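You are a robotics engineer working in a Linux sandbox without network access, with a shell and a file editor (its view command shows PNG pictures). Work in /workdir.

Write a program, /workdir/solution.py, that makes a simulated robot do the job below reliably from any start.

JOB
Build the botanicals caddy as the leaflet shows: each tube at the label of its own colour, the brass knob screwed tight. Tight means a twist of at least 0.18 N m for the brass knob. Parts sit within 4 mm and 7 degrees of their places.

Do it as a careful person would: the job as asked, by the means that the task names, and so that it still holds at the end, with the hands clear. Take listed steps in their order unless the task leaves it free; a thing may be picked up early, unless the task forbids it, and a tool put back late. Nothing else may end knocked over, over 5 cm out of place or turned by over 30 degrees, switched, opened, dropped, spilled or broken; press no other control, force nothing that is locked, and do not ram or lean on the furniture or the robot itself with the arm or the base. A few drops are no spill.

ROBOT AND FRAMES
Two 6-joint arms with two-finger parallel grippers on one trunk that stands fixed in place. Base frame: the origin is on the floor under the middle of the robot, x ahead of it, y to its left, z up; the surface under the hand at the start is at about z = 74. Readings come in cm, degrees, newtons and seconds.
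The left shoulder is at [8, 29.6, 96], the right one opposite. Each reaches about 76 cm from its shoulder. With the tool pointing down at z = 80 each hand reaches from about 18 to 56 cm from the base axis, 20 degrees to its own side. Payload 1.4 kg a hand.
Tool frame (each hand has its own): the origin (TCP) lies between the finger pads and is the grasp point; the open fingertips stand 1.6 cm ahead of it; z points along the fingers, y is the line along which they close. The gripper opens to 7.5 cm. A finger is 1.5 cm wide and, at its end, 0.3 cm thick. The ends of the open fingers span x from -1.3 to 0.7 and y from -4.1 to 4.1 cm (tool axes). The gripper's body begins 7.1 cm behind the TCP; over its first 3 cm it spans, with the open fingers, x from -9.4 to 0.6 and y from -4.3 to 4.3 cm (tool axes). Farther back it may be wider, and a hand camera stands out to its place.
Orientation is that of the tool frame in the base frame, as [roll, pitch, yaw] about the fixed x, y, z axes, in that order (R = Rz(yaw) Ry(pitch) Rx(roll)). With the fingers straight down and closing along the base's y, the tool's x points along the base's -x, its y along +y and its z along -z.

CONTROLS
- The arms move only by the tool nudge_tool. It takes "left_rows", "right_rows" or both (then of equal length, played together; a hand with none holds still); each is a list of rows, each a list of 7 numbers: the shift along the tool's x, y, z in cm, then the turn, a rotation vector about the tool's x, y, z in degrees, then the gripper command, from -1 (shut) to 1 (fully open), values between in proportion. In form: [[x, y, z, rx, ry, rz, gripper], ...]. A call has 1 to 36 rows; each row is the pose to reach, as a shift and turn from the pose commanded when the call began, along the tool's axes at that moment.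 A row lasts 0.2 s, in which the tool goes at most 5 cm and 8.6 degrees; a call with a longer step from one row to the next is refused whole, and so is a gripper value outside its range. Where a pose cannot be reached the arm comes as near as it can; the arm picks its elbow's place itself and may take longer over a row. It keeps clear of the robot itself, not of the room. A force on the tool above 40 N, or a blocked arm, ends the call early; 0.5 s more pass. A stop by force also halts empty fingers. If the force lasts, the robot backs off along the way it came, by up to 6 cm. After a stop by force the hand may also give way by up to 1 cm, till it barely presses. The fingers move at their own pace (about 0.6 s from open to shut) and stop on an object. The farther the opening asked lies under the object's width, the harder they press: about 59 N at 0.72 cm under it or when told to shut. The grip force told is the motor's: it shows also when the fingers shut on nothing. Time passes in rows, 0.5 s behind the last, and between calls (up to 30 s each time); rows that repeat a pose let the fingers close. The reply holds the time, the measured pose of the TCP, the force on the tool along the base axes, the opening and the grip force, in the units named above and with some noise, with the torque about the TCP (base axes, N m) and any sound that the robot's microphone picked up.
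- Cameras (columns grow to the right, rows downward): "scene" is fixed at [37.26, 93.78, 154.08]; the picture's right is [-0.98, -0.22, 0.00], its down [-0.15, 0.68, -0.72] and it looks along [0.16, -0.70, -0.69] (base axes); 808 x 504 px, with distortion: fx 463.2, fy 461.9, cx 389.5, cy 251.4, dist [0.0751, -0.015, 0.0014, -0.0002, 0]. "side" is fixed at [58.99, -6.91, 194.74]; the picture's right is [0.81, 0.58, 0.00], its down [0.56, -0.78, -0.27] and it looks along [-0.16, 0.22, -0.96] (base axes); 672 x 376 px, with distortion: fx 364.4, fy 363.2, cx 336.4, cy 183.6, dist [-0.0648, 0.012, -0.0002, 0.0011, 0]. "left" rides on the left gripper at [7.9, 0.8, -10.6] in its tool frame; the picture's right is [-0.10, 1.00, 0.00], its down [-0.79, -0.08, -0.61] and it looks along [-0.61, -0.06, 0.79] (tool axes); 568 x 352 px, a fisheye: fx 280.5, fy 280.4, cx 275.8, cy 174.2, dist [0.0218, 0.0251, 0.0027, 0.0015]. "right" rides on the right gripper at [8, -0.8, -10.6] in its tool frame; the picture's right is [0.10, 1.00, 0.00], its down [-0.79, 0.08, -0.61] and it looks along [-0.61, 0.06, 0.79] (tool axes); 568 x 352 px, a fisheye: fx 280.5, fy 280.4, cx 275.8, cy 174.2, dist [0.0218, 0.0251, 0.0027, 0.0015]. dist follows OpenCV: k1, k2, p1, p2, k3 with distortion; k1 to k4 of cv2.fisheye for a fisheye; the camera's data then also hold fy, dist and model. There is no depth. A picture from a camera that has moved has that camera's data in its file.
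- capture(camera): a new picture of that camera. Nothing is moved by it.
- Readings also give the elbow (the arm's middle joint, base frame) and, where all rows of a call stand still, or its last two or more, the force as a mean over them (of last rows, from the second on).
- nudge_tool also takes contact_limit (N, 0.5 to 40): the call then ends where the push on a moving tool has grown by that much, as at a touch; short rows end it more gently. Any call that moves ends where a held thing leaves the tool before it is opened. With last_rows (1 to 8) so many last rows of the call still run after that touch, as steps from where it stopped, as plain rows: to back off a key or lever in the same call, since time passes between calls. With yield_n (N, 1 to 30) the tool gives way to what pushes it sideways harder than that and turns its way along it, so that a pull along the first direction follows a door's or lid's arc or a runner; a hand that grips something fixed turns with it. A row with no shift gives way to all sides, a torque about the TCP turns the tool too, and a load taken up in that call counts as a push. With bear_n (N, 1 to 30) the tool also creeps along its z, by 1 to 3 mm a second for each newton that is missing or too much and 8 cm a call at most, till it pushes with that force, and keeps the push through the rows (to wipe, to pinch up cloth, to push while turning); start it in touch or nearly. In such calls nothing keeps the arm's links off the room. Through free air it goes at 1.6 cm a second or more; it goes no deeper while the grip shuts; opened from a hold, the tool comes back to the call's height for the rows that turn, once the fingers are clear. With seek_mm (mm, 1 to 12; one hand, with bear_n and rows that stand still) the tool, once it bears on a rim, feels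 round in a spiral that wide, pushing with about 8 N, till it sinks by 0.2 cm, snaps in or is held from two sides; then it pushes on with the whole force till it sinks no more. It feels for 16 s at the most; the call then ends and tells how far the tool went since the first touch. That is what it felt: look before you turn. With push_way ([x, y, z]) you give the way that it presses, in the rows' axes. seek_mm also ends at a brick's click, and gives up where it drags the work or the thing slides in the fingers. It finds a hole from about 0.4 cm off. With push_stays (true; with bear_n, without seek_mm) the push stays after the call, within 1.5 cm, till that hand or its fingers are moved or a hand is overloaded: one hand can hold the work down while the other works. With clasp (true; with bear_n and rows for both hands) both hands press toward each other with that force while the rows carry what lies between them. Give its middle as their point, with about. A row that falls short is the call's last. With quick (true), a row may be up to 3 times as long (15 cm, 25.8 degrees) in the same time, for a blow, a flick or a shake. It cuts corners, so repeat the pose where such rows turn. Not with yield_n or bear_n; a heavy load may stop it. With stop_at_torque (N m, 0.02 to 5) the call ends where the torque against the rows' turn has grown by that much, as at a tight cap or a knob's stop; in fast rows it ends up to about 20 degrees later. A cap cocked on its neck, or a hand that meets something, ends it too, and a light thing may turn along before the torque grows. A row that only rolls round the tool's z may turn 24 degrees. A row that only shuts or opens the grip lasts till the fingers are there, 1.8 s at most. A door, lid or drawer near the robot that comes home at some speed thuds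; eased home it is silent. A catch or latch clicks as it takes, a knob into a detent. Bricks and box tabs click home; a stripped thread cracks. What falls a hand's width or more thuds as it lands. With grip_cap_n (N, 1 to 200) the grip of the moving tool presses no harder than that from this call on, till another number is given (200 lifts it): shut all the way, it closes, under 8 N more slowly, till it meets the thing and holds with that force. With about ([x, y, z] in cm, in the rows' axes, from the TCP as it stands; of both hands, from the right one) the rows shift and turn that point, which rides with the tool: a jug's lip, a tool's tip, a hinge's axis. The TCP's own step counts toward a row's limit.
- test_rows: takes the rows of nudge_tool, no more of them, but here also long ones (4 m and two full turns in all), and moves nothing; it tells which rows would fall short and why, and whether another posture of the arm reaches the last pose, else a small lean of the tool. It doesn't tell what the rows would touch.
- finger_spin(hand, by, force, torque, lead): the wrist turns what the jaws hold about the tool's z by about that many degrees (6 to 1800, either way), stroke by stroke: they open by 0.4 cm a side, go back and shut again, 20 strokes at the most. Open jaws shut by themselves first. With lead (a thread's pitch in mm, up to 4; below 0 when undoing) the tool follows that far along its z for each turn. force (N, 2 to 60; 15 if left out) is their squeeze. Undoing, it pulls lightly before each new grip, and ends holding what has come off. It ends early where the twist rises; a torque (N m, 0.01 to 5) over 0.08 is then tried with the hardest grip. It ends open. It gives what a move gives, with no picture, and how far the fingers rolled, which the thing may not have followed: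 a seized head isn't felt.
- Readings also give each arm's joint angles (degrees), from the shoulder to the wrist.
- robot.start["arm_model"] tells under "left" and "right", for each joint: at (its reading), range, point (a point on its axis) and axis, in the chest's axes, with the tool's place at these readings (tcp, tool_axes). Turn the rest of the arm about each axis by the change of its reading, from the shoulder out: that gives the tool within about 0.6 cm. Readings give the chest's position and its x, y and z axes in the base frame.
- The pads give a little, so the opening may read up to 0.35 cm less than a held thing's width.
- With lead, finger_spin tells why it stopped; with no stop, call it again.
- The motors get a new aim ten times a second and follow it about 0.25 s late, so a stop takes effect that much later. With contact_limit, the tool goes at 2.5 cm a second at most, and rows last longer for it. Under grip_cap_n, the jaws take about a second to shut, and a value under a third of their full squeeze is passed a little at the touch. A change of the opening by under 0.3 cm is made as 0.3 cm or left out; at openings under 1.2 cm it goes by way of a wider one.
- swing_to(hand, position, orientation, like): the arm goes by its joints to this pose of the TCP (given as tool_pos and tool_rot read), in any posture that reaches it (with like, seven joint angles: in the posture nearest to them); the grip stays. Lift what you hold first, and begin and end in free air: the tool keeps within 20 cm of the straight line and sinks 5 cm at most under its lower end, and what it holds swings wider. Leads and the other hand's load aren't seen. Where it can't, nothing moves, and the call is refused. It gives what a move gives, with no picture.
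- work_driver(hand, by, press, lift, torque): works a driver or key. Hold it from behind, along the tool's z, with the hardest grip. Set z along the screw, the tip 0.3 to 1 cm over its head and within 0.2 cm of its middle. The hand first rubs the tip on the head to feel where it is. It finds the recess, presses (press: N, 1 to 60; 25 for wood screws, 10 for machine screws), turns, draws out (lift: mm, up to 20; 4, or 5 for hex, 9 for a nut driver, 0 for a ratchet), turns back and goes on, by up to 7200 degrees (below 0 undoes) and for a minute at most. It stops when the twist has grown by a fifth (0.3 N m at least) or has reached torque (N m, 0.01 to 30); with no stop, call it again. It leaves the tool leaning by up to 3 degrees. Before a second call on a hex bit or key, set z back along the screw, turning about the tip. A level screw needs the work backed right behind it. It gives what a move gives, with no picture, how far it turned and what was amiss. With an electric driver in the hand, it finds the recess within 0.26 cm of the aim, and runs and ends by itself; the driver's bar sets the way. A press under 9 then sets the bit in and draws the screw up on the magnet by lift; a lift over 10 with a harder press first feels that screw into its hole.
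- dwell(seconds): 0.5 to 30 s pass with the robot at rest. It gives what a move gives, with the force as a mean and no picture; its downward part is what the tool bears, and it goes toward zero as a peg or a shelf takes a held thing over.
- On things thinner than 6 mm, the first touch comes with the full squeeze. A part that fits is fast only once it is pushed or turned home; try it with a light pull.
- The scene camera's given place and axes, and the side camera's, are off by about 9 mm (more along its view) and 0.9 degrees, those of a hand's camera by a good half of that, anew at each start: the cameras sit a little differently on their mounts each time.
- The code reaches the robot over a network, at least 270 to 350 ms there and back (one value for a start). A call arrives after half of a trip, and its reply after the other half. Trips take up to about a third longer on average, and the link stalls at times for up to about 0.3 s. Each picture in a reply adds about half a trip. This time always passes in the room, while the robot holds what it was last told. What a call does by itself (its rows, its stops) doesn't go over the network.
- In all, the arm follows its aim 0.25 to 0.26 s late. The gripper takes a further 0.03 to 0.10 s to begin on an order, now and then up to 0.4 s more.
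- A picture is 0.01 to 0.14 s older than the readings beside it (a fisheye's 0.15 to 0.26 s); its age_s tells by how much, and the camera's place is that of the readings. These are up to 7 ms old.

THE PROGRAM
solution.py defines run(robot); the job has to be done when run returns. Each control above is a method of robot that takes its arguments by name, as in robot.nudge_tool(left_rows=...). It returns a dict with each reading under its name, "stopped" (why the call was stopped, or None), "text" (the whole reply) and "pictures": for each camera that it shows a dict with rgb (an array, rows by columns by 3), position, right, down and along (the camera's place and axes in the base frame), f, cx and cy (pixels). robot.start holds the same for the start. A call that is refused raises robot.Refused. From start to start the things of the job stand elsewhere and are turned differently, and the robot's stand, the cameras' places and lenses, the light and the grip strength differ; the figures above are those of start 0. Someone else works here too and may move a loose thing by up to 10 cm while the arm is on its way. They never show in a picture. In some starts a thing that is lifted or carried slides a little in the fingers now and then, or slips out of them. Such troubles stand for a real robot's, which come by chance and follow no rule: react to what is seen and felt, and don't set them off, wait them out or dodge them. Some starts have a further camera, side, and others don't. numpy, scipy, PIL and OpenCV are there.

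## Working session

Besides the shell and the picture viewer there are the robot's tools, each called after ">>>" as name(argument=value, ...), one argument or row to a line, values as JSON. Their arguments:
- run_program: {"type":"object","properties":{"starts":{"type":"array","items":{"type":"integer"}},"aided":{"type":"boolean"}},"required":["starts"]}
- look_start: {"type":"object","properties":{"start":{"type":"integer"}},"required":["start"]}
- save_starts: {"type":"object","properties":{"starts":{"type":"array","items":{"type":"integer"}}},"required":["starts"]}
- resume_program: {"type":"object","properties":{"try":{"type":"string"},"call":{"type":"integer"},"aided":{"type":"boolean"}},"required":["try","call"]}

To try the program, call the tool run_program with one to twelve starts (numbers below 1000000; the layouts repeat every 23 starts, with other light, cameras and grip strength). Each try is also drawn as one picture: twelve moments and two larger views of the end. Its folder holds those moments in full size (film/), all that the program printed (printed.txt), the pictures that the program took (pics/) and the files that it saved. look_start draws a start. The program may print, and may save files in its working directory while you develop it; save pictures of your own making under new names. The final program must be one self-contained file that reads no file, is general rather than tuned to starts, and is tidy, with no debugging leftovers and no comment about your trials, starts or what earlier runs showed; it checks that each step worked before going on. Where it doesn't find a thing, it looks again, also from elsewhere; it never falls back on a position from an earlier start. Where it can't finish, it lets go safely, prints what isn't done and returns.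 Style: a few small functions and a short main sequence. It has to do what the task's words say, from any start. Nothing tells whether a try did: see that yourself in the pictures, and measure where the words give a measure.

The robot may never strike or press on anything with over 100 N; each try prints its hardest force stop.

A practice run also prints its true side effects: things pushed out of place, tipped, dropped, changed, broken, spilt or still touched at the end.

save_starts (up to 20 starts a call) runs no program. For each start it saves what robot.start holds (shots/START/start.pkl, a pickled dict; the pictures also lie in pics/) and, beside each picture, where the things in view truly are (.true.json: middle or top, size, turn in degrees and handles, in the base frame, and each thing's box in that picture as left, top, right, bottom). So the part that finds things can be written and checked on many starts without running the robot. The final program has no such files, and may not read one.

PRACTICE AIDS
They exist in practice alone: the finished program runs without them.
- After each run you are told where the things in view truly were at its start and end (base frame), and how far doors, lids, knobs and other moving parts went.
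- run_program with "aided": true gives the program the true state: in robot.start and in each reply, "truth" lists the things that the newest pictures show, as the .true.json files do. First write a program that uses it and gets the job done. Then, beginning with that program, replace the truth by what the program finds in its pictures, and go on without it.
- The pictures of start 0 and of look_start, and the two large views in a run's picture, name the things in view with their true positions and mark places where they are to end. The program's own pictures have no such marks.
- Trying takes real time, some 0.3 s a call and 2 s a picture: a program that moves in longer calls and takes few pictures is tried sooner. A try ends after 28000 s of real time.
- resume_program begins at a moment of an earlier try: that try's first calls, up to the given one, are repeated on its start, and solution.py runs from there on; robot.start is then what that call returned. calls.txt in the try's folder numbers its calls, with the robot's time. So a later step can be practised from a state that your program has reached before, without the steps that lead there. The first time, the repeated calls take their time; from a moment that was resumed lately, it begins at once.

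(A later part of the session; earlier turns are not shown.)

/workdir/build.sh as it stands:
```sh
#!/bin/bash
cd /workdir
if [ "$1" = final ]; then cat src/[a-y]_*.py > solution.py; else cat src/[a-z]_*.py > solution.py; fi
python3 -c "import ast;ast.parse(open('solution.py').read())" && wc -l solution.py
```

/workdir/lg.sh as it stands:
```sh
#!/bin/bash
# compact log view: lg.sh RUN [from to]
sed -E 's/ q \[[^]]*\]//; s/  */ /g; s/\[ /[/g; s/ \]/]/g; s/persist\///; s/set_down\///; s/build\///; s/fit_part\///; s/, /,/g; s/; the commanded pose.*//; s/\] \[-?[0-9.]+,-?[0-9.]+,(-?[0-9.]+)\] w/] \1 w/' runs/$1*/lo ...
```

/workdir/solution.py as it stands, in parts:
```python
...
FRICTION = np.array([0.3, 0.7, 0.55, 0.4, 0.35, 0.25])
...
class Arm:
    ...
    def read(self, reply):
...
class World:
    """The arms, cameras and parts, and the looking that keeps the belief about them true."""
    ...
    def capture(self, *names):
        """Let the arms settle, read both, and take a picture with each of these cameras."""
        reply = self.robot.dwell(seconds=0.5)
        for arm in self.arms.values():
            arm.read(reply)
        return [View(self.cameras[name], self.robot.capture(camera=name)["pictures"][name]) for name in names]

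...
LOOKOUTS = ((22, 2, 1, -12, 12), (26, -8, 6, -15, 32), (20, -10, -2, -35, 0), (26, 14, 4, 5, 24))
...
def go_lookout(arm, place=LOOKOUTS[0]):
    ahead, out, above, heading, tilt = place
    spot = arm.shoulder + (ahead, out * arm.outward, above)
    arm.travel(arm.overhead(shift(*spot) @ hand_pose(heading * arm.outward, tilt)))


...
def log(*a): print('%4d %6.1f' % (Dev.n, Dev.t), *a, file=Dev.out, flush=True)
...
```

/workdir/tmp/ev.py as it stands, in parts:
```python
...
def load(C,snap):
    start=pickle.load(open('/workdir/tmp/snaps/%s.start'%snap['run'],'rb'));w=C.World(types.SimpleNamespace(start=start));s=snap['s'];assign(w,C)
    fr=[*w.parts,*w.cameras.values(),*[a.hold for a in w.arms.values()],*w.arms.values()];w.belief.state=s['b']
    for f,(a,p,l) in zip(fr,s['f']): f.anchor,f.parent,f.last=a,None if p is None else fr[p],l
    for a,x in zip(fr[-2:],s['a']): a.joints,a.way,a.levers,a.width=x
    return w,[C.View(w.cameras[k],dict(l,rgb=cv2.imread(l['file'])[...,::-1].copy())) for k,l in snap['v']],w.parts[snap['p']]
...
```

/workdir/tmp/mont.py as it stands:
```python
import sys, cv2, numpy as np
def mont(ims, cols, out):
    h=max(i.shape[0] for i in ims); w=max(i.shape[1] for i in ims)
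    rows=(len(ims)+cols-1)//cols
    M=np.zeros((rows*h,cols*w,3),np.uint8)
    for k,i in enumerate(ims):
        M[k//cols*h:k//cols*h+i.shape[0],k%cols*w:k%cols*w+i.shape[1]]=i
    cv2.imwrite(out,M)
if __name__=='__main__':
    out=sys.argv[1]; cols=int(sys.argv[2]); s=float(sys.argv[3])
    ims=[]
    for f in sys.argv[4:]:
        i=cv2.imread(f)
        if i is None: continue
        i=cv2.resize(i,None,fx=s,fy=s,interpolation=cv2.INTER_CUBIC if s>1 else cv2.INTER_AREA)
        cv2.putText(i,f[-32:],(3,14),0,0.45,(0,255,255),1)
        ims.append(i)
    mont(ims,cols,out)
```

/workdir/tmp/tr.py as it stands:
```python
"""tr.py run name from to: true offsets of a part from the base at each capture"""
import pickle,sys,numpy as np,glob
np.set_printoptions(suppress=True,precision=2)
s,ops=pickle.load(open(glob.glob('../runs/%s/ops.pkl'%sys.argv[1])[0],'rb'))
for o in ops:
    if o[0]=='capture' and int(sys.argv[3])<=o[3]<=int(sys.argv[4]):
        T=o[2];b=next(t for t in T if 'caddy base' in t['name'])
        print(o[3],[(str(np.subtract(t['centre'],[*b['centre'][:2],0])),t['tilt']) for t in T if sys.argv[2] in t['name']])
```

```bash
cd /workdir; ./lg.sh 019_start137 245 282 | grep -v 'track base' | cut -c1-140| head -50; echo ....; ./lg.sh 019_start137 316 362 | grep -v 'track base' | cut -c1-140 | head -40; cd tmp; python3 tr.py 019_start137 pink 320 380
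```

```text
 246 484.6 r fill_wells/park/travel 44 [35.9 -1.4 79.1] miss [0.05 -0.28 -0.09] F [-1.1,-1.5,0.9] -0.02 w 2.48
 247 487.9 r fill_wells/park/lower/move 13 [35.9 -1.2 76.1] miss [0.11 -0.06 0.04] F [0.4,-1.3,2.8] 0.02 w 2.48
 248 489.1 r fill_wells/park/let_go/grip 1 [35.9 -1.3 76.] F [1.2,0.8,1.5] 0.05 w 3.58
 249 491.3 r fill_wells/park/let_go/move 7 [35.9 -1.2 78.9] miss [0.04 0.07 -0.03] F [0.2,-0.4,-1.1] 0.0 w 3.58
 249 491.3 TROUBLE the pink tube needs another grasp
 250 496.5 l fill_wells/recover/survey/go_lookout/travel 22 [28. 31.8 97.5] miss [0.25 -0.1 0.04] F [2.1,-0.6,1.1] -0.02 w 7.43
 251 502.9 r fill_wells/recover/survey/go_lookout/travel 28 [27.5 -31.6 97.2] miss [-0.19 0.31 -0.3] F [-0.5,0.9,-1.3] -0.01 w 3.58
 256 504.1 track blue tube ok 57 64 75 54 57 65 75 52 53 74 65 57 at [36.24 -24.2 79.83] tilt 0.1 | err [0.12 -0.2 0.03] tt 0
 256 504.1 track red tube ok 55 60 0 43 55 60 0 43 43 0 58 54 at [48.28 -33.17 79.82] tilt 0.2 | err [0.26 -0.07 0.02] tt 0
 256 504.1 track yellow tube ok 48 58 76 52 48 59 76 52 52 76 58 48 at [34.99 -18.75 79.84] tilt 0.4 | err [0.16 -0.15 0.03] tt 0
 256 504.1 track pink tube ok 0 67 52 60 0 67 55 62 63 53 68 0 at [33.06 2.09 75.32] tilt 90.0 | err [-0.22 -0.26 0.02] tt 90
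 256 504.1 track orange tube ok 53 61 64 41 53 61 64 41 43 65 62 53 at [49.31 -38.66 79.85] tilt 0.2 | err [0.33 -0.02 0.05] tt 0
 256 504.1 track knob ok 0 80 39 74 0 80 39 74 75 39 79 0 at [37.68 28.26 75.82] tilt 0.1 | err [-0.41 -0.09 0.02] tt 0
 257 514.1 l fill_wells/recover/inspect/travel 24 [30.6 4.7 81.7] miss [-0.22 0.08 0.03] F [0.8,0.5,1.4] 0.0 w 7.43
 262 515.4 find pink tube at [33.13 2.13 75.3] tilt 90.7 | err [-0.16 -0.22 -0.01] tt 90
 263 533.5 l fill_wells/fetch/go_watch/travel 20 [47.3 12. 92.6] miss [-0.14 0.18 -0.14] F [-4.3,0.6,-1.5] 0.05 w 7.43
 263 533.5 PLAN right pink tube cost 32.8 tilt 55
 264 540.9 r fill_wells/fetch/pick_up/travel 30 [37.2 -2.8 81.8] miss [0.19 0.09 0.09] F [0.2,0.6,1.6] 0.01 w 4.79
 266 542.2 track pink tube ok 68 68 at [33.14 2.13 75.29] tilt 90.6 | err [-0.15 -0.22 -0.01] tt 90
 267 544.9 r fill_wells/fetch/pick_up/move 7 [37. -1.5 81.] miss [1.08 0.12 3.65] F [-4.5,-5.4,17.4] -0.79 w 4.73
 269 546.1 track pink tube ok 56 57 at [33.14 2.14 75.29] tilt 90.3 | err [-0.14 -0.22 -0.02] tt 90
 270 551.1 r fill_wells/fetch/pick_up/move 16 [35.4 -0.5 77.5] miss [-0.54 1.06 1.72] F [0.6,0.2,4.6] -0.15 w 4.77
 270 551.1 !! stopped in row 16 (right hand): the arm was blocked (hand on something outside)
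 270 551.1 TROUBLE the hand doesn't get to the pink tube
 271 556.3 l fill_wells/recover/survey/go_lookout/travel 22 [27.5 31.8 97.8] miss [-0.16 -0.18 0.27] F [2.9,-0.3,0.9] -0.01 w 7.43
 271 556.3 !! None ['stops so far: 1']
 272 563.3 r fill_wells/recover/survey/go_lookout/travel 31 [27.6 -32.9 98.7] miss [-0.07 -0.92 1.17] F [2.4,0.1,0.9] -0.04 w 4.79
 272 563.3 !! None ['stops so far: 1']
 277 564.5 track blue tube ok 57 65 77 50 57 66 77 49 48 77 66 57 at [36.05 -24.31 79.83] tilt 0.1 | err [0.17 -0.23 0.02] tt 0
 277 564.5 track red tube ok 55 60 57 43 55 60 56 43 43 55 60 55 at [48.13 -33.24 79.82] tilt 0.2 | err [0.34 -0.07 0.01] tt 0
 277 564.5 track yellow tube ok 48 58 73 54 47 59 73 54 53 73 59 48 at [34.79 -18.86 79.83] tilt 0.5 | err [0.21 -0.19 0.02] tt 0
 277 564.5 track pink tube ok 0 68 57 61 0 68 57 62 63 55 68 0 at [33.13 2.13 75.28] tilt 90.2 | err [-0.16 -0.21 -0.03] tt 90
 277 564.5 track orange tube ok 52 62 60 43 52 62 60 43 45 61 63 52 at [49.32 -38.67 79.85] tilt 0.3 | err [0.33 -0.01 0.04] tt 0
 277 564.5 track knob ok 0 80 37 73 0 81 37 73 75 37 80 0 at [37.67 28.26 75.82] tilt 0.1 | err [-0.42 -0.08 0.01] tt 0
 278 574.8 l fill_wells/recover/inspect/travel 25 [30. 1.2 81.7] miss [-0.07 -0.33 0.09] F [0.2,0.2,1.9] -0.01 w 7.43
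 278 574.8 !! None ['stops so far: 1']
....
 316 689.0 r fill_wells/fetch/pick_up/move 10 [36. -0.5 77.6] miss [0.42 1.01 1.77] F [-1.8,-1.4,2.0] 0.0 w 4.81
 316 689.0 !! None ['stops so far: 1']
 317 690.1 r fill_wells/fetch/pick_up/trim 2 [35.5 -1.4 77.2] miss [-0.15 -0.07 -0.08] F [-1.0,-1.5,0.1] 0.01 w 4.81
 317 690.1 !! None ['stops so far: 1']
 318 691.3 r fill_wells/fetch/pick_up/trim 2 [35.6 -1.5 77.1] miss [-0.03 0.01 -0.03] F [-3.0,-1.8,0.6] 0.02 w 4.81
 318 691.3 !! None ['stops so far: 1']
 319 692.5 r fill_wells/fetch/pick_up/take/grip 1 [35.6 -1.5 77.1] F [-0.9,-1.1,1.0] 0.06 w 2.39
 319 692.5 !! None ['stops so far: 1']
 320 695.1 r fill_wells/fetch/pick_up/move 9 [36.1 -1.3 81.3] miss [0.5 0.25 1.27] F [-0.4,0.0,-1.9] 0.01 w 2.39
 320 695.1 !! None ['stops so far: 1']
 322 704.0 r fill_wells/travel 37 [53.4 0.6 100.8] miss [-0.25 0.59 0.99] F [0.5,1.2,-0.3] 0.0 w 2.39
 322 704.0 !! None ['stops so far: 1','stops so far: 1']
 325 705.3 track pink tube ok 52 58 51 37 65 0 at [54.97 1.34 96.41] tilt 1.6 | err [0.01 -0.22 0.] tt 2
 326 711.0 r fill_wells/enter/lower/move 18 [55.2 -0.3 93.2] miss [-0.01 -0.37 1.63] F [-1.4,-1.0,0.8] 0.03 w 2.39
 326 711.0 !! None ['stops so far: 1']
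 329 712.3 track pink tube ok 49 64 56 61 60 50 at [56.98 -0.16 88.75] tilt 0.9 | err [-0.07 -0.03 -0.16] tt 1
 330 716.5 r fill_wells/enter/lower/move 10 [55.2 0. 93.1] miss [0.01 -0.01 2.07] F [-1.3,-1.6,0.4] 0.03 w 2.39
 330 716.5 !! None ['stops so far: 1']
 331 717.6 r fill_wells/enter/trim 2 [55.1 0. 92.7] miss [-0.01 0.04 -0.18] F [-1.0,-0.7,-0.4] -0.02 w 2.39
 331 717.6 !! None ['stops so far: 1']
 332 722.4 r fill_wells/enter/lower/move 20 [54.8 -0.2 90.8] miss [-0.25 -0.37 1.51] F [0.3,0.5,1.4] -0.01 w 2.39
 332 722.4 !! None ['stops so far: 1']
 336 726.9 r fill_wells/enter/lower/move 6 [55.1 0.2 92.9] miss [-0.06 0.08 0.52] F [-0.5,-0.2,-1.7] -0.01 w 2.39
 336 726.9 !! None ['stops so far: 1']
 337 728.7 r fill_wells/enter/lower/move 5 [54.8 -0.1 92.7] miss [-0.29 -0.2 1.02] F [0.1,1.7,0.4] -0.02 w 2.38
 337 728.7 !! None ['stops so far: 1']
 340 730.0 track pink tube ok 52 64 57 53 64 50 at [56.68 0.01 88.19] tilt 0.6 | err [-0.16 0.06 -0.33] tt 1
 341 733.8 r fill_wells/enter/lower/move 8 [55. 0. 92.9] miss [-0.1 -0.01 1.86] F [-4.4,-3.7,0.1] -0.02 w 2.38
 341 733.8 !! None ['stops so far: 1']
 342 735.0 r fill_wells/enter/trim 2 [55.1 -0.1 92.8] miss [0.07 -0.02 -0.13] F [-3.7,-2.0,-0.1] 0.01 w 2.38
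 342 735.0 !! None ['stops so far: 1']
 343 736.1 r fill_wells/enter/trim 2 [55. -0.1 92.6] miss [-0.01 -0.03 -0.08] F [-1.1,-1.4,-0.9] 0.01 w 2.38
 343 736.1 !! None ['stops so far: 1']
 344 737.3 r fill_wells/enter/trim 2 [55. -0.1 92.6] miss [-0.05 -0.02 -0.07] F [-2.1,-1.1,0.1] -0.01 w 2.38
 344 737.3 !! None ['stops so far: 1']
 345 738.5 r fill_wells/enter/trim 2 [55. -0.1 92.6] miss [-0.03 -0.06 -0.07] F [-2.0,-0.9,-0.9] 0.0 w 2.38
 345 738.5 !! None ['stops so far: 1']
 346 743.0 r fill_wells/enter/lower/move 19 [55. -0.1 91.2] miss [-0.09 -0.12 1.95] F [-0.5,1.3,1.1] -0.02 w 2.38
 346 743.0 !! None ['stops so far: 1']
 350 747.4 r fill_wells/enter/lower/move 5 [55.2 0.1 93.1] miss [-0.04 0.21 0.69] F [-1.7,-2.7,-2.2] 0.03 w 2.38
325 [('[ 0.5  6.6 96.4]', 2)]
329 [('[ 2.6  4.9 88.9]', 1)]
335 [('[ 2.3  5.1 86.3]', 1)]
340 [('[ 2.4  5.  88.5]', 1)]
349 [('[ 2.6  5.1 87. ]', 2)]
354 [('[ 2.6  5.1 88.7]', 2)]
363 [('[ 2.7  5.  86.9]', 2)]
368 [('[ 2.9  5.  89.2]', 2)]
377 [('[ 2.8  5.2 86.9]', 2)]
```

```bash
cd /workdir; grep -E '^ *(267|316|32[0-9]|33[0-9]|34[0-9]) .* r ' runs/019_start137/log.txt | sed -E 's/  */ /g; s/ r .*\/([a-z]+\/[a-z]+) / \1 /; s/ F .*//' ; cd tmp; python3 - <<'E'
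import pickle
start,ops=pickle.load(open('/workdir/runs/019_start137/ops.pkl','rb'))
for o in ops:
    if o[0]=='read' and o[1]=='right': q=o[2]['right_joint angles']
    if o[0]=='capture' and o[3] in (266,269,325,329,335,699,707,712,721): print(o[3],q)
E
cd ..; ./lg.sh 019_start137 690 750 | grep -v 'stops so' | cut -c1-140 | head -48; cd tmp; python3 tr.py 019_start137 orange 690 750
```

```text
 267 544.9 r fill_wells/persist/fetch/pick_up/move 7 [37. -1.5 81. ] miss [1.08 0.12 3.65] q [-1.1 -4. -1.4 3.9 -1.9 -0.3]
 316 689.0 r fill_wells/persist/fetch/pick_up/move 10 [36. -0.5 77.6] miss [0.42 1.01 1.77] q [ 0.9 -2.7 -0.1 -0.1 0. 0.7]
 320 695.1 r fill_wells/persist/fetch/pick_up/move 9 [36.1 -1.3 81.3] miss [0.5 0.25 1.27] q [ 0. -1.6 -0.6 0.7 0.3 -0. ]
 322 704.0 r fill_wells/persist/set_down/travel 37 [ 53.4 0.6 100.8] miss [-0.25 0.59 0.99] q [ 0.6 -0.6 -1.4 1.8 0.1 0.9]
 326 711.0 lower/move 18 [55.2 -0.3 93.2] miss [-0.01 -0.37 1.63] q [-0.3 -2.3 0.2 1.4 0.1 0.1]
 330 716.5 lower/move 10 [55.2 0. 93.1] miss [ 0.01 -0.01 2.07] q [ 0.1 -2.3 -0.3 1.1 0.6 0.1]
 331 717.6 enter/trim 2 [55.1 0. 92.7] miss [-0.01 0.04 -0.18] q [ 0. 0.2 -0. 0. -0.1 0. ]
 332 722.4 lower/move 20 [54.8 -0.2 90.8] miss [-0.25 -0.37 1.51] q [-0.1 -2.6 1. 1. 0.1 -0.1]
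 336 726.9 lower/move 6 [55.1 0.2 92.9] miss [-0.06 0.08 0.52] q [ 0. -0.7 0.1 0.1 -0.3 -0. ]
 337 728.7 lower/move 5 [54.8 -0.1 92.7] miss [-0.29 -0.2 1.02] q [ 0.1 -1.8 0.6 0.9 0.1 -0.4]
 341 733.8 lower/move 8 [55. 0. 92.9] miss [-0.1 -0.01 1.86] q [ 0. -2.4 -0. 1.5 -0.1 0.1]
 342 735.0 enter/trim 2 [55.1 -0.1 92.8] miss [ 0.07 -0.02 -0.13] q [-0.1 0.3 0.1 -0.5 0.1 0.1]
 343 736.1 enter/trim 2 [55. -0.1 92.6] miss [-0.01 -0.03 -0.08] q [-0. 0. -0.2 0.6 -0. 0.1]
 344 737.3 enter/trim 2 [55. -0.1 92.6] miss [-0.05 -0.02 -0.07] q [ 0. 0. -0. 0.2 0. 0. ]
 345 738.5 enter/trim 2 [55. -0.1 92.6] miss [-0.03 -0.06 -0.07] q [-0. 0. -0. 0.3 0.1 0. ]
 346 743.0 lower/move 19 [55. -0.1 91.2] miss [-0.09 -0.12 1.95] q [-0. -2.7 0.4 1.3 0. 0.1]
266 [23.8, 50.2, 0.0, 84.3, 57.8, 56.9, 71.6]
269 [25.3, 50.7, 0.0, 86.4, 52.1, 54.5, 73.6]
325 [37.2, 21.6, 0.0, 101.2, -12.2, 107.1, 3.9]
329 [40.2, 33.9, 0.0, 101.7, -23.5, 125.8, 9.0]
335 [40.4, 36.8, 0.0, 103.5, -28.0, 126.1, 9.2]
707 [36.4, 47.2, 0.0, 59.2, 42.7, 107.0, 19.5]
712 [36.7, 51.8, 0.0, 47.1, 53.5, 109.6, 25.0]
721 [36.1, 48.6, 0.0, 56.7, 44.1, 107.9, 21.3]
 690 1351.0 r fill_wells/fetch/pick_up/move 9 [48.4 -38.8 87.5] miss [-0.55 0.06 -0.1] F [-0.6,0.1,-2.7] 0.03 w 2.47
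 691 1357.6 r fill_wells/travel 29 [50.4 -1.5 100.5] miss [0.12 -0.55 0.39] F [-5.0,-3.6,-2.7] 0.06 w 2.47
 694 1358.9 track base ok 54 54 54 53 54 54 at [54.49 -4.93 81.11] tilt 0.0 | err [0.79 0.37 0.01] tt 0 yawerr 1.2
 694 1358.9 track orange tube ok 74 62 75 63 64 67 at [50.8 -1.28 95.9] tilt 0.8 | err [-0.08 -0.15 0.09] tt 1
 695 1364.8 r fill_wells/enter/lower/move 18 [52.6 0.4 91.7] miss [-0.04 -0.22 -0.03] F [-6.4,-5.0,-1.2] 0.07 w 2.47
 698 1366.1 track base ok 47 52 47 52 52 48 at [54.5 -4.93 81.11] tilt 0.0 | err [0.8 0.37 0.01] tt 0 yawerr 1.2
 698 1366.1 track orange tube ok 56 62 56 61 70 50 at [52.94 0.43 86.99] tilt 1.4 | err [-0.16 -0.05 0.07] tt 1
 699 1369.3 r fill_wells/enter/lower/move 4 [52.9 0.7 91.5] miss [0.29 0.12 0.32] F [2.9,2.5,1.0] 0.08 w 2.47
 700 1370.5 r fill_wells/enter/trim 2 [52.5 0.4 91.1] miss [-0.22 -0.23 -0.3] F [5.0,4.2,0.2] -0.01 w 2.47
 701 1371.7 r fill_wells/enter/trim 2 [52.8 0.7 91.3] miss [0.18 0.07 0.05] F [5.2,3.9,0.4] 0.0 w 2.47
 702 1372.8 r fill_wells/enter/trim 2 [52.6 0.6 91.1] miss [-0.06 -0.06 -0.11] F [1.8,2.2,0.2] 0.0 w 2.47
 703 1374.1 r fill_wells/enter/trim 2 [52.8 0.8 91.2] miss [0.17 0.18 0.08] F [-1.6,-1.9,-1.1] 0.05 w 2.47
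 704 1377.3 r fill_wells/enter/lower/move 12 [52.8 0.6 90.5] miss [0.22 -0.03 1.05] F [2.5,4.2,2.9] 0.0 w 2.47
 707 1378.6 track base ok 0 0 40 46 46 39 at [54.59 -5. 81.11] tilt 0.0 | err [0.89 0.3 0.01] tt 0 yawerr 1.1
 708 1382.2 r fill_wells/enter/lower/move 7 [52.6 0.5 92.5] miss [-0.04 -0.05 -0.15] F [-3.0,-3.0,-1.4] 0.02 w 2.47
 709 1383.8 r fill_wells/enter/lower/move 4 [53. 0.6 91.8] miss [-0.23 -0.07 -0.05] F [-5.2,-4.6,-2.2] 0.06 w 2.47
 712 1385.1 track base ok 37 0 44 49 50 43 at [54.58 -4.94 81.11] tilt 0.0 | err [0.88 0.36 0.01] tt 0 yawerr 1.4
 712 1385.1 track orange tube ok 47 62 47 59 66 41 at [53.5 0.63 87.09] tilt 0.9 | err [-0.18 -0.03 0.08] tt 0
 713 1388.3 r fill_wells/enter/lower/move 4 [52.7 0.4 90.9] miss [0. -0.41 -0.34] F [4.1,5.2,0.4] 0.0 w 2.47
 714 1389.4 r fill_wells/enter/trim 2 [52.8 0.5 91.] miss [-0.11 -0.14 -0.] F [3.6,3.1,0.5] -0.04 w 2.47
 715 1390.6 r fill_wells/enter/trim 2 [52.8 0.5 91.] miss [-0.08 -0.09 -0.03] F [2.3,1.7,-0.1] -0.02 w 2.47
 716 1391.8 r fill_wells/enter/trim 2 [52.8 0.6 91.] miss [-0.08 -0.04 -0.04] F [0.6,1.3,-0.8] -0.02 w 2.47
 717 1393.0 r fill_wells/enter/trim 2 [52.8 0.6 91.] miss [-0.09 -0.06 -0.02] F [-0.7,-0.8,-1.1] 0.01 w 2.47
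 718 1395.7 r fill_wells/enter/lower/move 10 [53.2 0.6 90.6] miss [0.39 0.06 1.1] F [1.9,2.5,2.7] 0.06 w 2.47
 721 1397.0 track base ok 31 0 39 44 45 40 at [54.57 -5. 81.11] tilt 0.0 | err [0.87 0.3 0.01] tt 0 yawerr 0.7
 722 1400.7 r fill_wells/enter/lower/move 7 [53. 0.6 92.4] miss [0.05 0.09 -0.26] F [-7.8,-6.4,-2.3] 0.03 w 2.47
 723 1402.4 r fill_wells/enter/lower/move 4 [53.7 0.5 91.9] miss [0.2 -0.05 0.04] F [-7.7,-7.3,-3.6] 0.05 w 2.47
 726 1403.6 track base ok 41 48 42 48 48 42 at [54.54 -4.99 81.11] tilt 0.0 | err [0.84 0.31 0.01] tt 0 yawerr 0.8
 726 1403.6 track orange tube ok 42 63 47 62 67 42 at [54.17 0.62 87.2] tilt 0.6 | err [-0.17 0.01 -0.01] tt 1
 727 1407.0 r fill_wells/enter/lower/move 5 [53.6 0.6 91.4] miss [0.16 0.17 0.13] F [6.1,2.8,-0.3] 0.04 w 2.47
 728 1408.2 r fill_wells/enter/trim 2 [53.4 0.5 91.3] miss [0.03 -0.03 0.05] F [1.0,1.4,-0.4] 0.01 w 2.47
 729 1409.3 r fill_wells/enter/trim 2 [53.4 0.5 91.4] miss [-0.01 0.02 0.03] F [3.7,2.8,-0.4] 0.03 w 2.47
 730 1412.5 r fill_wells/enter/lower/move 12 [53.5 0.6 90.5] miss [0.11 0.13 0.98] F [-4.9,-3.7,2.2] -0.05 w 2.47
 733 1413.8 track base ok 37 36 39 47 46 38 at [54.55 -5.03 81.11] tilt 0.0 | err [0.85 0.27 0.01] tt 0 yawerr 0.7
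 734 1417.4 r fill_wells/enter/lower/move 7 [53.3 0.5 92.4] miss [0. -0.2 -0.35] F [-4.7,-2.9,-2.6] 0.02 w 2.47
 735 1419.0 r fill_wells/enter/lower/move 4 [53.8 0.6 91.9] miss [-0.06 0.09 -0.01] F [0.5,-0.8,-0.2] 0.02 w 2.47
 738 1420.2 track base ok 42 50 42 50 51 41 at [54.54 -5. 81.11] tilt 0.0 | err [0.84 0.3 0.01] tt 0 yawerr 0.7
 738 1420.2 track orange tube ok 42 61 47 61 67 37 at [54.28 0.63 87.07] tilt 0.7 | err [-0.16 0.04 -0.04] tt 0
 739 1423.6 r fill_wells/enter/lower/move 5 [53.9 0.7 91.4] miss [0.08 -0.16 0.13] F [-5.0,-4.1,-2.0] -0.02 w 2.47
 740 1424.8 r fill_wells/enter/trim 2 [53.9 0.9 91.3] miss [0.03 0.04 -0.08] F [-1.2,-1.7,-0.9] -0.03 w 2.47
 741 1426.0 r fill_wells/enter/trim 2 [53.7 0.8 91.] miss [-0.19 -0.1 -0.28] F [-3.0,-3.0,-2.0] 0.0 w 2.47
 742 1427.1 r fill_wells/enter/trim 2 [53.9 0.9 91.1] miss [0.06 0.05 0.03] F [-0.1,-0.5,0.1] -0.02 w 2.47
 743 1428.3 r fill_wells/enter/trim 2 [53.9 0.9 91.1] miss [0.08 0.02 0.04] F [0.4,0.9,0.8] 0.03 w 2.47
 744 1431.3 r fill_wells/enter/lower/move 11 [53.8 0.9 90.6] miss [-0.06 0.02 1.12] F [3.8,3.9,3.9] -0.02 w 2.47
 747 1432.5 track base ok 40 30 45 48 48 43 at [54.53 -4.97 81.11] tilt 0.0 | err [0.83 0.33 0.01] tt 0 yawerr 0.3
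 748 1435.9 r fill_wells/enter/lower/move 6 [53.7 0.8 92.7] miss [-0. -0.29 0.] F [-2.0,-2.3,-0.5] 0.03 w 2.47
 749 1437.5 r fill_wells/enter/lower/move 4 [54. 0.8 92.] miss [-0.23 0.07 0.17] F [0.4,-0.2,0.0] 0.03 w 2.47
694 [('[-3.6  3.8 95.8]', 1)]
698 [('[-1.4  5.4 86.9]', 1)]
707 [('[-0.9  5.7 85.8]', 2)]
712 [('[-0.9  5.6 87. ]', 0)]
721 [('[-0.5  5.8 85.8]', 2)]
726 [('[-0.2  5.6 87.2]', 1)]
733 [('[-0.3  5.7 85.8]', 1)]
738 [('[-0.1  5.6 87.1]', 0)]
747 [('[ 0.  6. 86.]', 1)]
```

```bash
cd /workdir/tmp; python3 tr.py 019_start137 pink 600 712 | tail -12 | tr '\n' ' '; python3 tr.py 019_start137 guide 690 735| tr '\n' ' '; python3 - <<'E'
import pickle,glob,os,cv2
from mont import mont
run='019_start137';start,ops=pickle.load(open(f'/workdir/runs/{run}/ops.pkl','rb'));ims=[]
files=iter(sorted((f for f in glob.glob(f'/workdir/runs/{run}/pics/*.png') if not os.path.basename(f).startswith('000')),key=lambda f:int(os.path.basename(f).split('_')[0])))
for o in ops:
    if o[0]=='capture':
        for k,l in o[1]:
            f=next(files)
            if o[3] in (698,707,733): ims.append(cv2.imread(f)[::-1,::-1])
mont(ims,2,'a.png')
E
```

```text
645 [('[ 0.9  5.7 80.1]', 0)] 653 [('[ 0.9  5.7 80.1]', 0)] 657 [('[ 0.9  5.7 80.1]', 0)] 666 [('[ 0.5  5.9 80.2]', 6)] 674 [('[ 1.1  5.8 80.1]', 0)] 680 [('[ 1.1  5.8 80.1]', 0)] 683 [('[ 1.1  5.8 80.1]', 0)] 686 [('[ 1.1  5.8 80.1]', 0)] 694 [('[ 1.1  5.8 80.1]', 0)] 698 [('[ 1.1  5.8 80.2]', 0)] 707 [('[ 1.7  5.5 80.2]', 9)] 712 [('[ 1.4  5.8 80.2]', 5)] 694 [('[ 0.   0.1 81.4]', 0)] 698 [('[ 0.   0.1 81.4]', 0)] 707 [('[ 0.   0.  81.5]', 5)] 712 [('[ 0.1  0.1 81.4]', 0)] 721 [('[ 0.   0.1 81.5]', 5)] 726 [('[ 0.   0.  81.4]', 0)] 733 [('[ 0.   0.1 81.5]', 5)] 
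```

View /workdir/tmp/a.png

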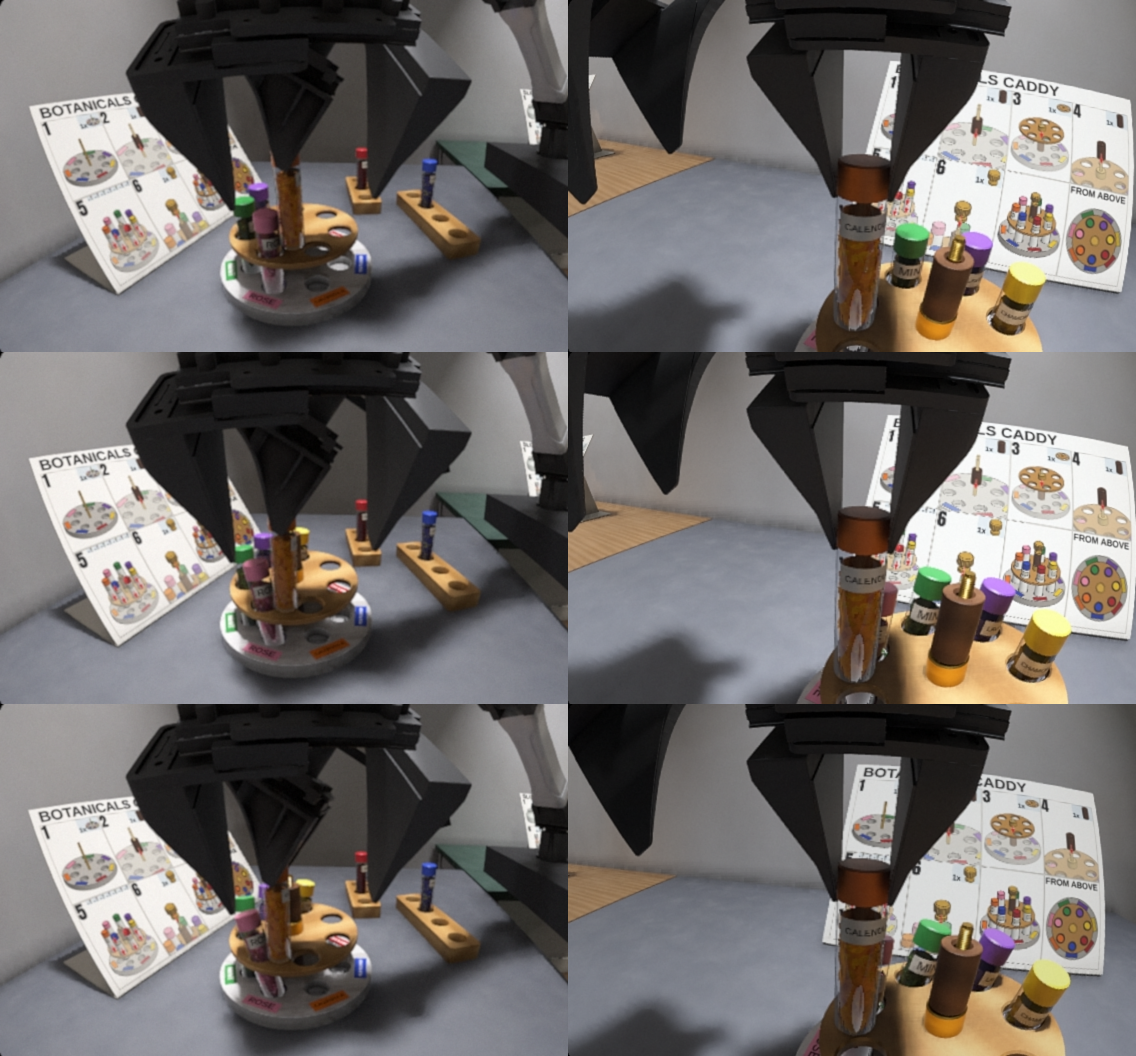

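```bash
cd /workdir; grep -h '!!' runs/*/log.txt | grep -v 'None \[.stops so far: [0-9].\(, .stops so far: [0-9].\)*\]' | sed -E 's/^ *[0-9]+ +[0-9.]+ +//; s/[0-9]+(\.[0-9]+)?/N/g' | sort | uniq -c | sort -rn | cut -c1-330 | head -20; grep -l swing_to runs/*/calls.txt | head; grep -A1 -B1 -E '^ *(270|294|563) .*!!' runs/019_start137/log.txt | sed -E 's/  */ /g' | cut -c1-330
```

```text
    249 !! None ['right hand out of reach, approached as far as the arm can: row N (row N: the arm would meet the other arm; short by N cm and N degrees)', 'stops so far: N']
    231    !! ["left joints allow a turn about the tool's z of: [N, -N]"]
     47 !! None ["left hand out of reach, approached as far as the arm can: row N (row N: the arm would meet the robot's body; short by N cm and N degrees)"]
     13 !! stopped in row N (left hand): the torque grew by the amount asked; the commanded pose is now the measured one ['stopped in row N (left hand): the torque grew by the amount asked; the commanded pose is now the measured one']
     10 !! stopped in row N (left hand): the held thing left the tool; the commanded pose is now the measured one ['stopped in row N (left hand): the held thing left the tool; the commanded pose is now the measured one']
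      5 !! injected ['heard: thud']
      5 !! None ['heard: thud']
      3 !! None ['left hand out of reach, approached as far as the arm can: row N (row N: joint N at its end (N is at the shoulder); short by N cm and N degrees)']
      3 !! None ["right hand out of reach, approached as far as the arm can: row N (row N: the arm would meet the robot's body; short by N cm and N degrees)"]
      3 !! None ["left hand out of reach, approached as far as the arm can: row N (row N: the arm can't take that pose from this posture; short by N cm and N degrees)"]
      2 !! injected []
      2 !! None ['right hand out of reach, approached as far as the arm can: row N (row N: joint N at its end (N is at the shoulder); short by N cm and N degrees)']
      1 !! stopped in row N (right hand): the held thing left the tool; the commanded pose is now the measured one ['stopped in row N (right hand): the held thing left the tool; the commanded pose is now the measured one']
      1 !! stopped in row N (right hand): the arm was blocked (hand on something outside); the commanded pose is now the measured one ['stops so far: N', 'stopped in row N (right hand): the arm was blocked (hand on something outside); the commanded pose is now the measured one']
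      1 !! stopped in row N (left hand): the held thing left the tool; the commanded pose is now the measured one ['heard: thud', 'stopped in row N (left hand): the held thing left the tool; the commanded pose is now the measured one']
      1 !! stopped in row N (left hand): it sank and bears again, or is held from two sides; the commanded pose is now the measured one ['the left tool went since the first touch: [-N, -N, -N]', 'stopped in row N (left hand): it sank and bears again, or is held from two sides; the commanded pose is now the measured one']
      1 !! injected ['heard: thud, thud']
      1 !! injected ['heard: thud', 'stops so far: N']
      1 !! None ['the left tool went since the first touch: [N, N, -N]']
      1    !! ["left joints allow a turn about the tool's z of: [N, -N]", 'stops so far: N']
runs/005_start1/calls.txt
runs/005_start2/calls.txt
runs/005_start3/calls.txt
runs/005_start4/calls.txt
 270 551.1 r fill_wells/persist/fetch/pick_up/move 16 [35.4 -0.5 77.5] miss [-0.54 1.06 1.72] q [ 0.7 -1.1 -0.2 1.4 -3.8 -0.9] F [0.6, 0.2, 4.6] [-0.44, -0.69, -0.15] w 4.77
 270 551.1 !! stopped in row 16 (right hand): the arm was blocked (hand on something outside); the commanded pose is now the measured one ['stops so far: 1', 'stopped in row 16 (right hand): the arm was blocked (hand on something outside); the commanded pose is now the measured one']
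 270 551.1 TROUBLE the hand doesn't get to the pink tube
--
 294 617.5 r fill_wells/persist/fetch/pick_up/take/grip 1 [35.9 -1.2 78.2] F [0.2, -0.7, 2.5] [0.04, 0.03, 0.02] w 0.0
 294 617.5 !! None ['stops so far: 1']
 295 618.9 r fill_wells/persist/recover/grip 1 [35.6 -1.5 77.9] F [-1.9, -0.5, 0.7] [0.02, -0.01, 0.0] w 7.49
--
 563 1096.6 r fill_wells/persist/set_down/travel 25 [ 52.7 0.3 101.3] miss [-0.86 -0.91 1.46] q [-0.5 -4.6 3.5 1. -2.6 -0.3] F [-2.0, -4.1, -0.1] [-0.02, 0.08, 0.08] w 2.29
 563 1096.6 !! None ['right hand out of reach, approached as far as the arm can: row 21 (row 21: the arm would meet the other arm; short by 0.7 cm and 1.0 degrees)', 'stops so far: 1']
 563 1096.6 TROUBLE the right arm was stopped on its way
```

```bash
cd /workdir; grep -c 'meet the other arm' runs/*/log.txt | grep -v ':0'; grep -B1 'meet the other arm' runs/019_start137/log.txt | grep -v -e '!!' -e '^--' | sed -E 's/  */ /g; s/ r .*\/([a-z]+\/[a-z]+) / \1 /; s/ miss.*//' | awk 'NR%20==1'; cat > tmp/x_swing.py <<'E'

def _run(robot):
    world = World(robot); arm = world.arms["right"]
    def tour():
        for place in LOOKOUTS + LOOKOUTS[:1]: go_lookout(arm, place)
        log('lag', arm.lag.mean(0), np.ptp(arm.lag, axis=0))
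    tour()
    arm.command = arm.command + (1, 1.5, -1, 2, -2, 1)
    tour()
    r = arm.reply
    o = robot.swing_to(hand="right", position=r["right_tool_pos"], orientation=r["right_tool_rot"], like=r["right_joint angles"])
    log(r["right_tool_pos"], r["right_tool_rot"], o["text"])
    arm.command = arm.joints; arm.read(o); arm.lag = np.array([-FRICTION, FRICTION])
    tour()
E
./build.sh; cat tmp/x_swing.py >> solution.py
```

```text
runs/019_start137/log.txt:249
 563 1096.6 r fill_wells/persist/set_down/travel 25 [ 52.7 0.3 101.3]
1110 2000.5 lower/move 18 [54.3 1.3 92.2]
1154 2044.8 lower/move 3 [54.3 0.8 92.6]
1223 2138.3 lower/move 4 [54.2 1.2 92.2]
1282 2203.1 enter/trim 2 [54.5 1.6 92.2]
1418 2387.4 enter/trim 2 [54.4 1.6 92.5]
1483 2476.8 lower/move 5 [53.9 1.2 90.3]
1525 2519.1 lower/move 5 [54. 0.5 90.5]
1579 2595.1 lower/move 4 [53.9 1. 91.2]
1626 2644.2 lower/move 16 [54.4 1. 92. ]
1689 2729.6 lower/move 5 [54.3 1.1 91.7]
1731 2773.1 lower/move 7 [54.5 1. 92.7]
1778 2823.9 lower/move 19 [54.6 0.7 92.5]
1408 solution.py
```

>>> resume_program(
  try="020_start142",
  call=1,
)

```text
start 142: the program ran to its end; ended at 63 s after 16 calls; force stops 0; side effects: none; picture: runs/021_start142/film.png
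truly, at the start (base frame, cm): marble caddy base middle [49.2, -1.2, 81.1], turned -88.0 degrees; walnut sleeve middle [54.7, 17.3, 76.1], turned -64.0 degrees; walnut sleeve middle [35.6, 38.3, 76.1], turned 80.0 degrees; bamboo guide plate middle [34.3, 22.2, 75.2], turned -66.0 degrees; blue-capped pea flower tube middle [40.8, -31.4, 79.8], turned -116.0 degrees; red-capped hibiscus tube middle [52.3, -27.6, 79.8], turned -114.0 degrees; yellow-capped chamomile tube middle [40.9, -25.8, 79.8], turned -98.0 degrees; purple-capped lavender tube middle [53.1, -22.1, 79.8], turned -96.0 degrees; green-capped mint tube middle [41.0, -20.2, 79.8], turned -80.0 degrees; pink-capped rose tube middle [40.7, -37.0, 79.8], turned -71.0 degrees; orange-capped calendula tube middle [51.5, -33.1, 79.8], turned -69.0 degrees; brass knob middle [43.8, 42.4, 75.8], turned 107.0 degrees; bamboo tube holder middle [40.9, -28.6, 75.3], turned -91.0 degrees; bamboo tube holder middle [52.3, -27.6, 75.3], turned -98.0 degrees
truly, at the end (base frame, cm): marble caddy base middle [49.2, -1.2, 81.1], turned -88.0 degrees; walnut sleeve middle [54.7, 17.3, 76.1], turned -64.0 degrees; walnut sleeve middle [35.6, 38.3, 76.1], turned 80.0 degrees; bamboo guide plate middle [34.3, 22.2, 75.2], turned -66.0 degrees; blue-capped pea flower tube middle [40.8, -31.4, 79.8], turned -116.0 degrees; red-capped hibiscus tube middle [52.3, -27.6, 79.8], turned -114.0 degrees; yellow-capped chamomile tube middle [40.9, -25.8, 79.8], turned -98.0 degrees; purple-capped lavender tube middle [53.1, -22.1, 79.8], turned -96.0 degrees; green-capped mint tube middle [41.0, -20.2, 79.8], turned -80.0 degrees; pink-capped rose tube middle [40.7, -37.0, 79.8], turned -71.0 degrees; orange-capped calendula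 tube middle [51.5, -33.1, 79.8], turned -69.0 degrees; brass knob middle [43.8, 42.4, 75.8], turned 107.0 degrees; bamboo tube holder middle [40.9, -28.6, 75.3], turned -91.0 degrees; bamboo tube holder middle [52.3, -27.6, 75.3], turned -98.0 degrees
```

```bash
cd /workdir; ./build.sh; sed -E 's/  */ /g; s/ r go_lookout.travel//; s/ F .*//' runs/021_start142/log.txt | grep -v '^left\|^chest' | cut -c1-200
```

```text
1408 solution.py
 1 8.6 r tour/go_lookout/travel 16 [ 27.5 -32.1 97.5] miss [-0.16 -0.07 0.01] q [-0.1 -0.4 0.3 0.1 0.2 0. ]
 2 12.1 r tour/go_lookout/travel 13 [ 31.5 -22. 102.4] miss [-0.08 0.13 0.05] q [ 0.3 0. -0.2 0.2 -0.1 0.1]
 3 16.3 r tour/go_lookout/travel 17 [ 25.8 -20.2 94.4] miss [-0.01 -0.07 -0.05] q [-0.2 0.2 0. 0.1 -0.2 -0.1]
 4 21.0 r tour/go_lookout/travel 19 [ 31.5 -44.1 100.2] miss [-0.09 -0.1 -0.16] q [-0.1 0. 0.3 -0.2 0.2 -0.2]
 5 24.7 r tour/go_lookout/travel 14 [ 27.7 -32. 97.4] miss [-0.01 0.03 -0.06] q [ 0.2 -0.1 0.2 -0.2 0.1 0.1]
 5 24.7 lag [ 0.01 0.1 -0.26 -0.02 -0.08 0.09] [0.4 0.88 0.78 0.97 0.46 0.06]
 6 27.3 r tour/go_lookout/travel 9 [ 28. -32.9 97.5] miss [ 0.3 -0.82 0.04] q [-0.9 -0.5 0.3 -1.2 1.3 -0.7]
 7 30.8 r tour/go_lookout/travel 13 [ 31.8 -22.9 102.4] miss [ 0.24 -0.82 0.07] q [-0.2 -1.8 1.8 -1.9 2.2 -1.6]
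 8 35.1 r tour/go_lookout/travel 17 [ 26.4 -20.8 94.6] miss [ 0.59 -0.63 0.06] q [-0.7 -0.4 0.2 -0.8 2.1 0.7]
 9 39.5 r tour/go_lookout/travel 18 [ 32.3 -43.9 101.6] miss [0.67 0.07 1.18] q [ 0.1 -0.7 -1.5 -0.1 -1.3 -0.5]
 10 43.2 r tour/go_lookout/travel 14 [ 27.5 -32.2 97.1] miss [-0.2 -0.08 -0.32] q [-0.2 -0. 0.7 -0.3 0.1 0.3]
 10 43.2 lag [ 0.85 1.55 -0.8 1.81 -1.52 0.89] [0.62 0.68 0.6 1.17 0.6 0.63]
 11 44.4 [27.5, -32.15, 97.13] [179.9, 11.6, -168.6] t: 44.4
right_tool_pos: [27.51, -32.16, 97.12]
right_tool_rot: [179.9, 11.6, -168.7]
right_force: [-0.1, 0.0, -0.3]
right_moment: [-0.02, -0.03, 0.02]
right_width: 7.49
right_finger_force: 0.0
right_joint angles: [-5.1, -13.3, 0.0, 117.4, 64.9, 86.6, -16.1]
right_elbow: [1.9, -29.59, 121.69]
 12 47.0 r tour/go_lookout/travel 9 [ 27.6 -32. 97.5] miss [-0.05 0.03 0.06] q [-0. 0. -0.2 0.3 -0.2 -0.1]
 13 50.4 r tour/go_lookout/travel 13 [ 31.4 -22.1 102.3] miss [-0.2 0.04 -0.04] q [ 0.3 -0.3 0.2 0.2 0.2 0.2]
 14 54.7 r tour/go_lookout/travel 17 [ 26. -20.2 94.5] miss [ 0.19 -0.11 0.04] q [-0.4 0.1 -0.2 -0.1 0.1 -0. ]
 15 59.4 r tour/go_lookout/travel 19 [ 31.6 -44.1 100.4] miss [ 0. -0.13 -0.03] q [-0.2 0.3 -0.2 0.1 -0.1 -0.1]
 16 63.0 r tour/go_lookout/travel 14 [ 27.6 -32. 97.3] miss [-0.05 0.03 -0.15] q [ 0.1 0.1 0.3 -0.1 -0.1 -0.3]
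 16 63.0 lag [ 0.14 -0.04 0.02 -0.15 0.04 0.13] [0.46 0.92 0.62 0.93 0.44 0.52]
 16 63.0 END cpu 0
```

```bash
cd /workdir; ls runs/019_start137/film runs/019_start137/pics | head -20 | tr '\n' ' '; cat > tmp/x_look.py <<'E'

def _run(robot):
    for c in ("scene", "side", "left", "right"):
        try: robot.capture(camera=c)
        except Exception: pass
E
cat tmp/x_look.py >> solution.py; sed -n 268,272p runs/019_start137/calls.txt | cut -c1-100
```

```text
runs/019_start137/film: 00_0s.png 01_101s.png 02_256s.png 03_462s.png 04_690s.png 05_1037s.png 06_1458s.png 07_1783s.png 08_2009s.png 09_2239s.png 10_2555s.png 11_2867s.png  runs/019_start137/pics: 000_left.json 000_left.png 000_right.json 000_right.png 000_scene.json 268 546.1 s dwell
269 546.4 s capture
270 551.1 s nudge_tool
271 556.3 s nudge_tool
272 563.3 s nudge_tool
```

>>> resume_program(
  try="019_start137",
  call=268,
)

```text
start 137: the program ran to its end; ended at 548 s after 4 calls; force stops 0; side effects: bc plate is still touched; picture: runs/022_start137/film.png
truly, at the start (base frame, cm): marble caddy base middle [53.7, -5.3, 81.1], turned -87.0 degrees; walnut sleeve middle [27.2, 24.4, 76.1], turned -1.0 degrees; walnut sleeve middle [50.2, 32.4, 76.1], turned -131.0 degrees; bamboo guide plate middle [52.0, 17.2, 75.2], turned -103.0 degrees; blue-capped pea flower tube middle [35.1, -24.3, 79.8], turned -102.0 degrees; red-capped hibiscus tube middle [47.1, -33.4, 79.8], turned -94.0 degrees; yellow-capped chamomile tube middle [33.8, -18.9, 79.8], turned -84.0 degrees; purple-capped lavender tube middle [45.9, -27.9, 79.8], turned -76.0 degrees; green-capped mint tube middle [32.5, -13.4, 79.8], turned -66.0 degrees; pink-capped rose tube middle [36.4, -29.8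, 79.8], turned -57.0 degrees; orange-capped calendula tube middle [48.3, -38.9, 79.8], turned -49.0 degrees; brass knob middle [37.3, 28.1, 75.8], turned 58.0 degrees; bamboo tube holder middle [34.5, -21.6, 75.3], turned -77.0 degrees; bamboo tube holder middle [47.1, -33.4, 75.3], turned -78.0 degrees
truly, at the end (base frame, cm): marble caddy base middle [53.7, -5.3, 81.1], turned -87.0 degrees; walnut sleeve middle [53.7, -5.2, 85.0], turned -110.0 degrees; walnut sleeve middle [53.8, -5.2, 78.1], turned -149.0 degrees; bamboo guide plate middle [53.7, -5.2, 81.5], turned -150.0 degrees; blue-capped pea flower tube middle [35.1, -24.3, 79.8], turned -102.0 degrees; red-capped hibiscus tube middle [47.0, -33.4, 79.8], turned -93.0 degrees; yellow-capped chamomile tube middle [33.8, -18.9, 79.8], turned -84.0 degrees; purple-capped lavender tube middle [58.8, -8.3, 80.2], turned -37.0 degrees; green-capped mint tube middle [59.3, -3.3, 80.3], turned -56.0 degrees; pink-capped rose tube middle [32.5, 2.1, 75.3], turned -143.0 degrees; orange-capped calendula tube middle [48.2, -38.9, 79.8], turned -48.0 degrees; brass knob middle [37.3, 28.1, 75.8], turned 58.0 degrees; bamboo tube holder middle [34.4, -21.6, 75.3], turned -77.0 degrees; bamboo tube holder middle [47.0, -33.4, 75.3], turned -77.0 degrees; leaflet middle [81.6, -14.6, 87.3], turned -97.0 degrees
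```

```bash
cd /workdir; ./build.sh; python3 - <<'E'
import cv2
i=cv2.imread('runs/022_start137/film.png');cv2.imwrite('tmp/a.png',i[-400:])
E
```

```text
1408 solution.py
```

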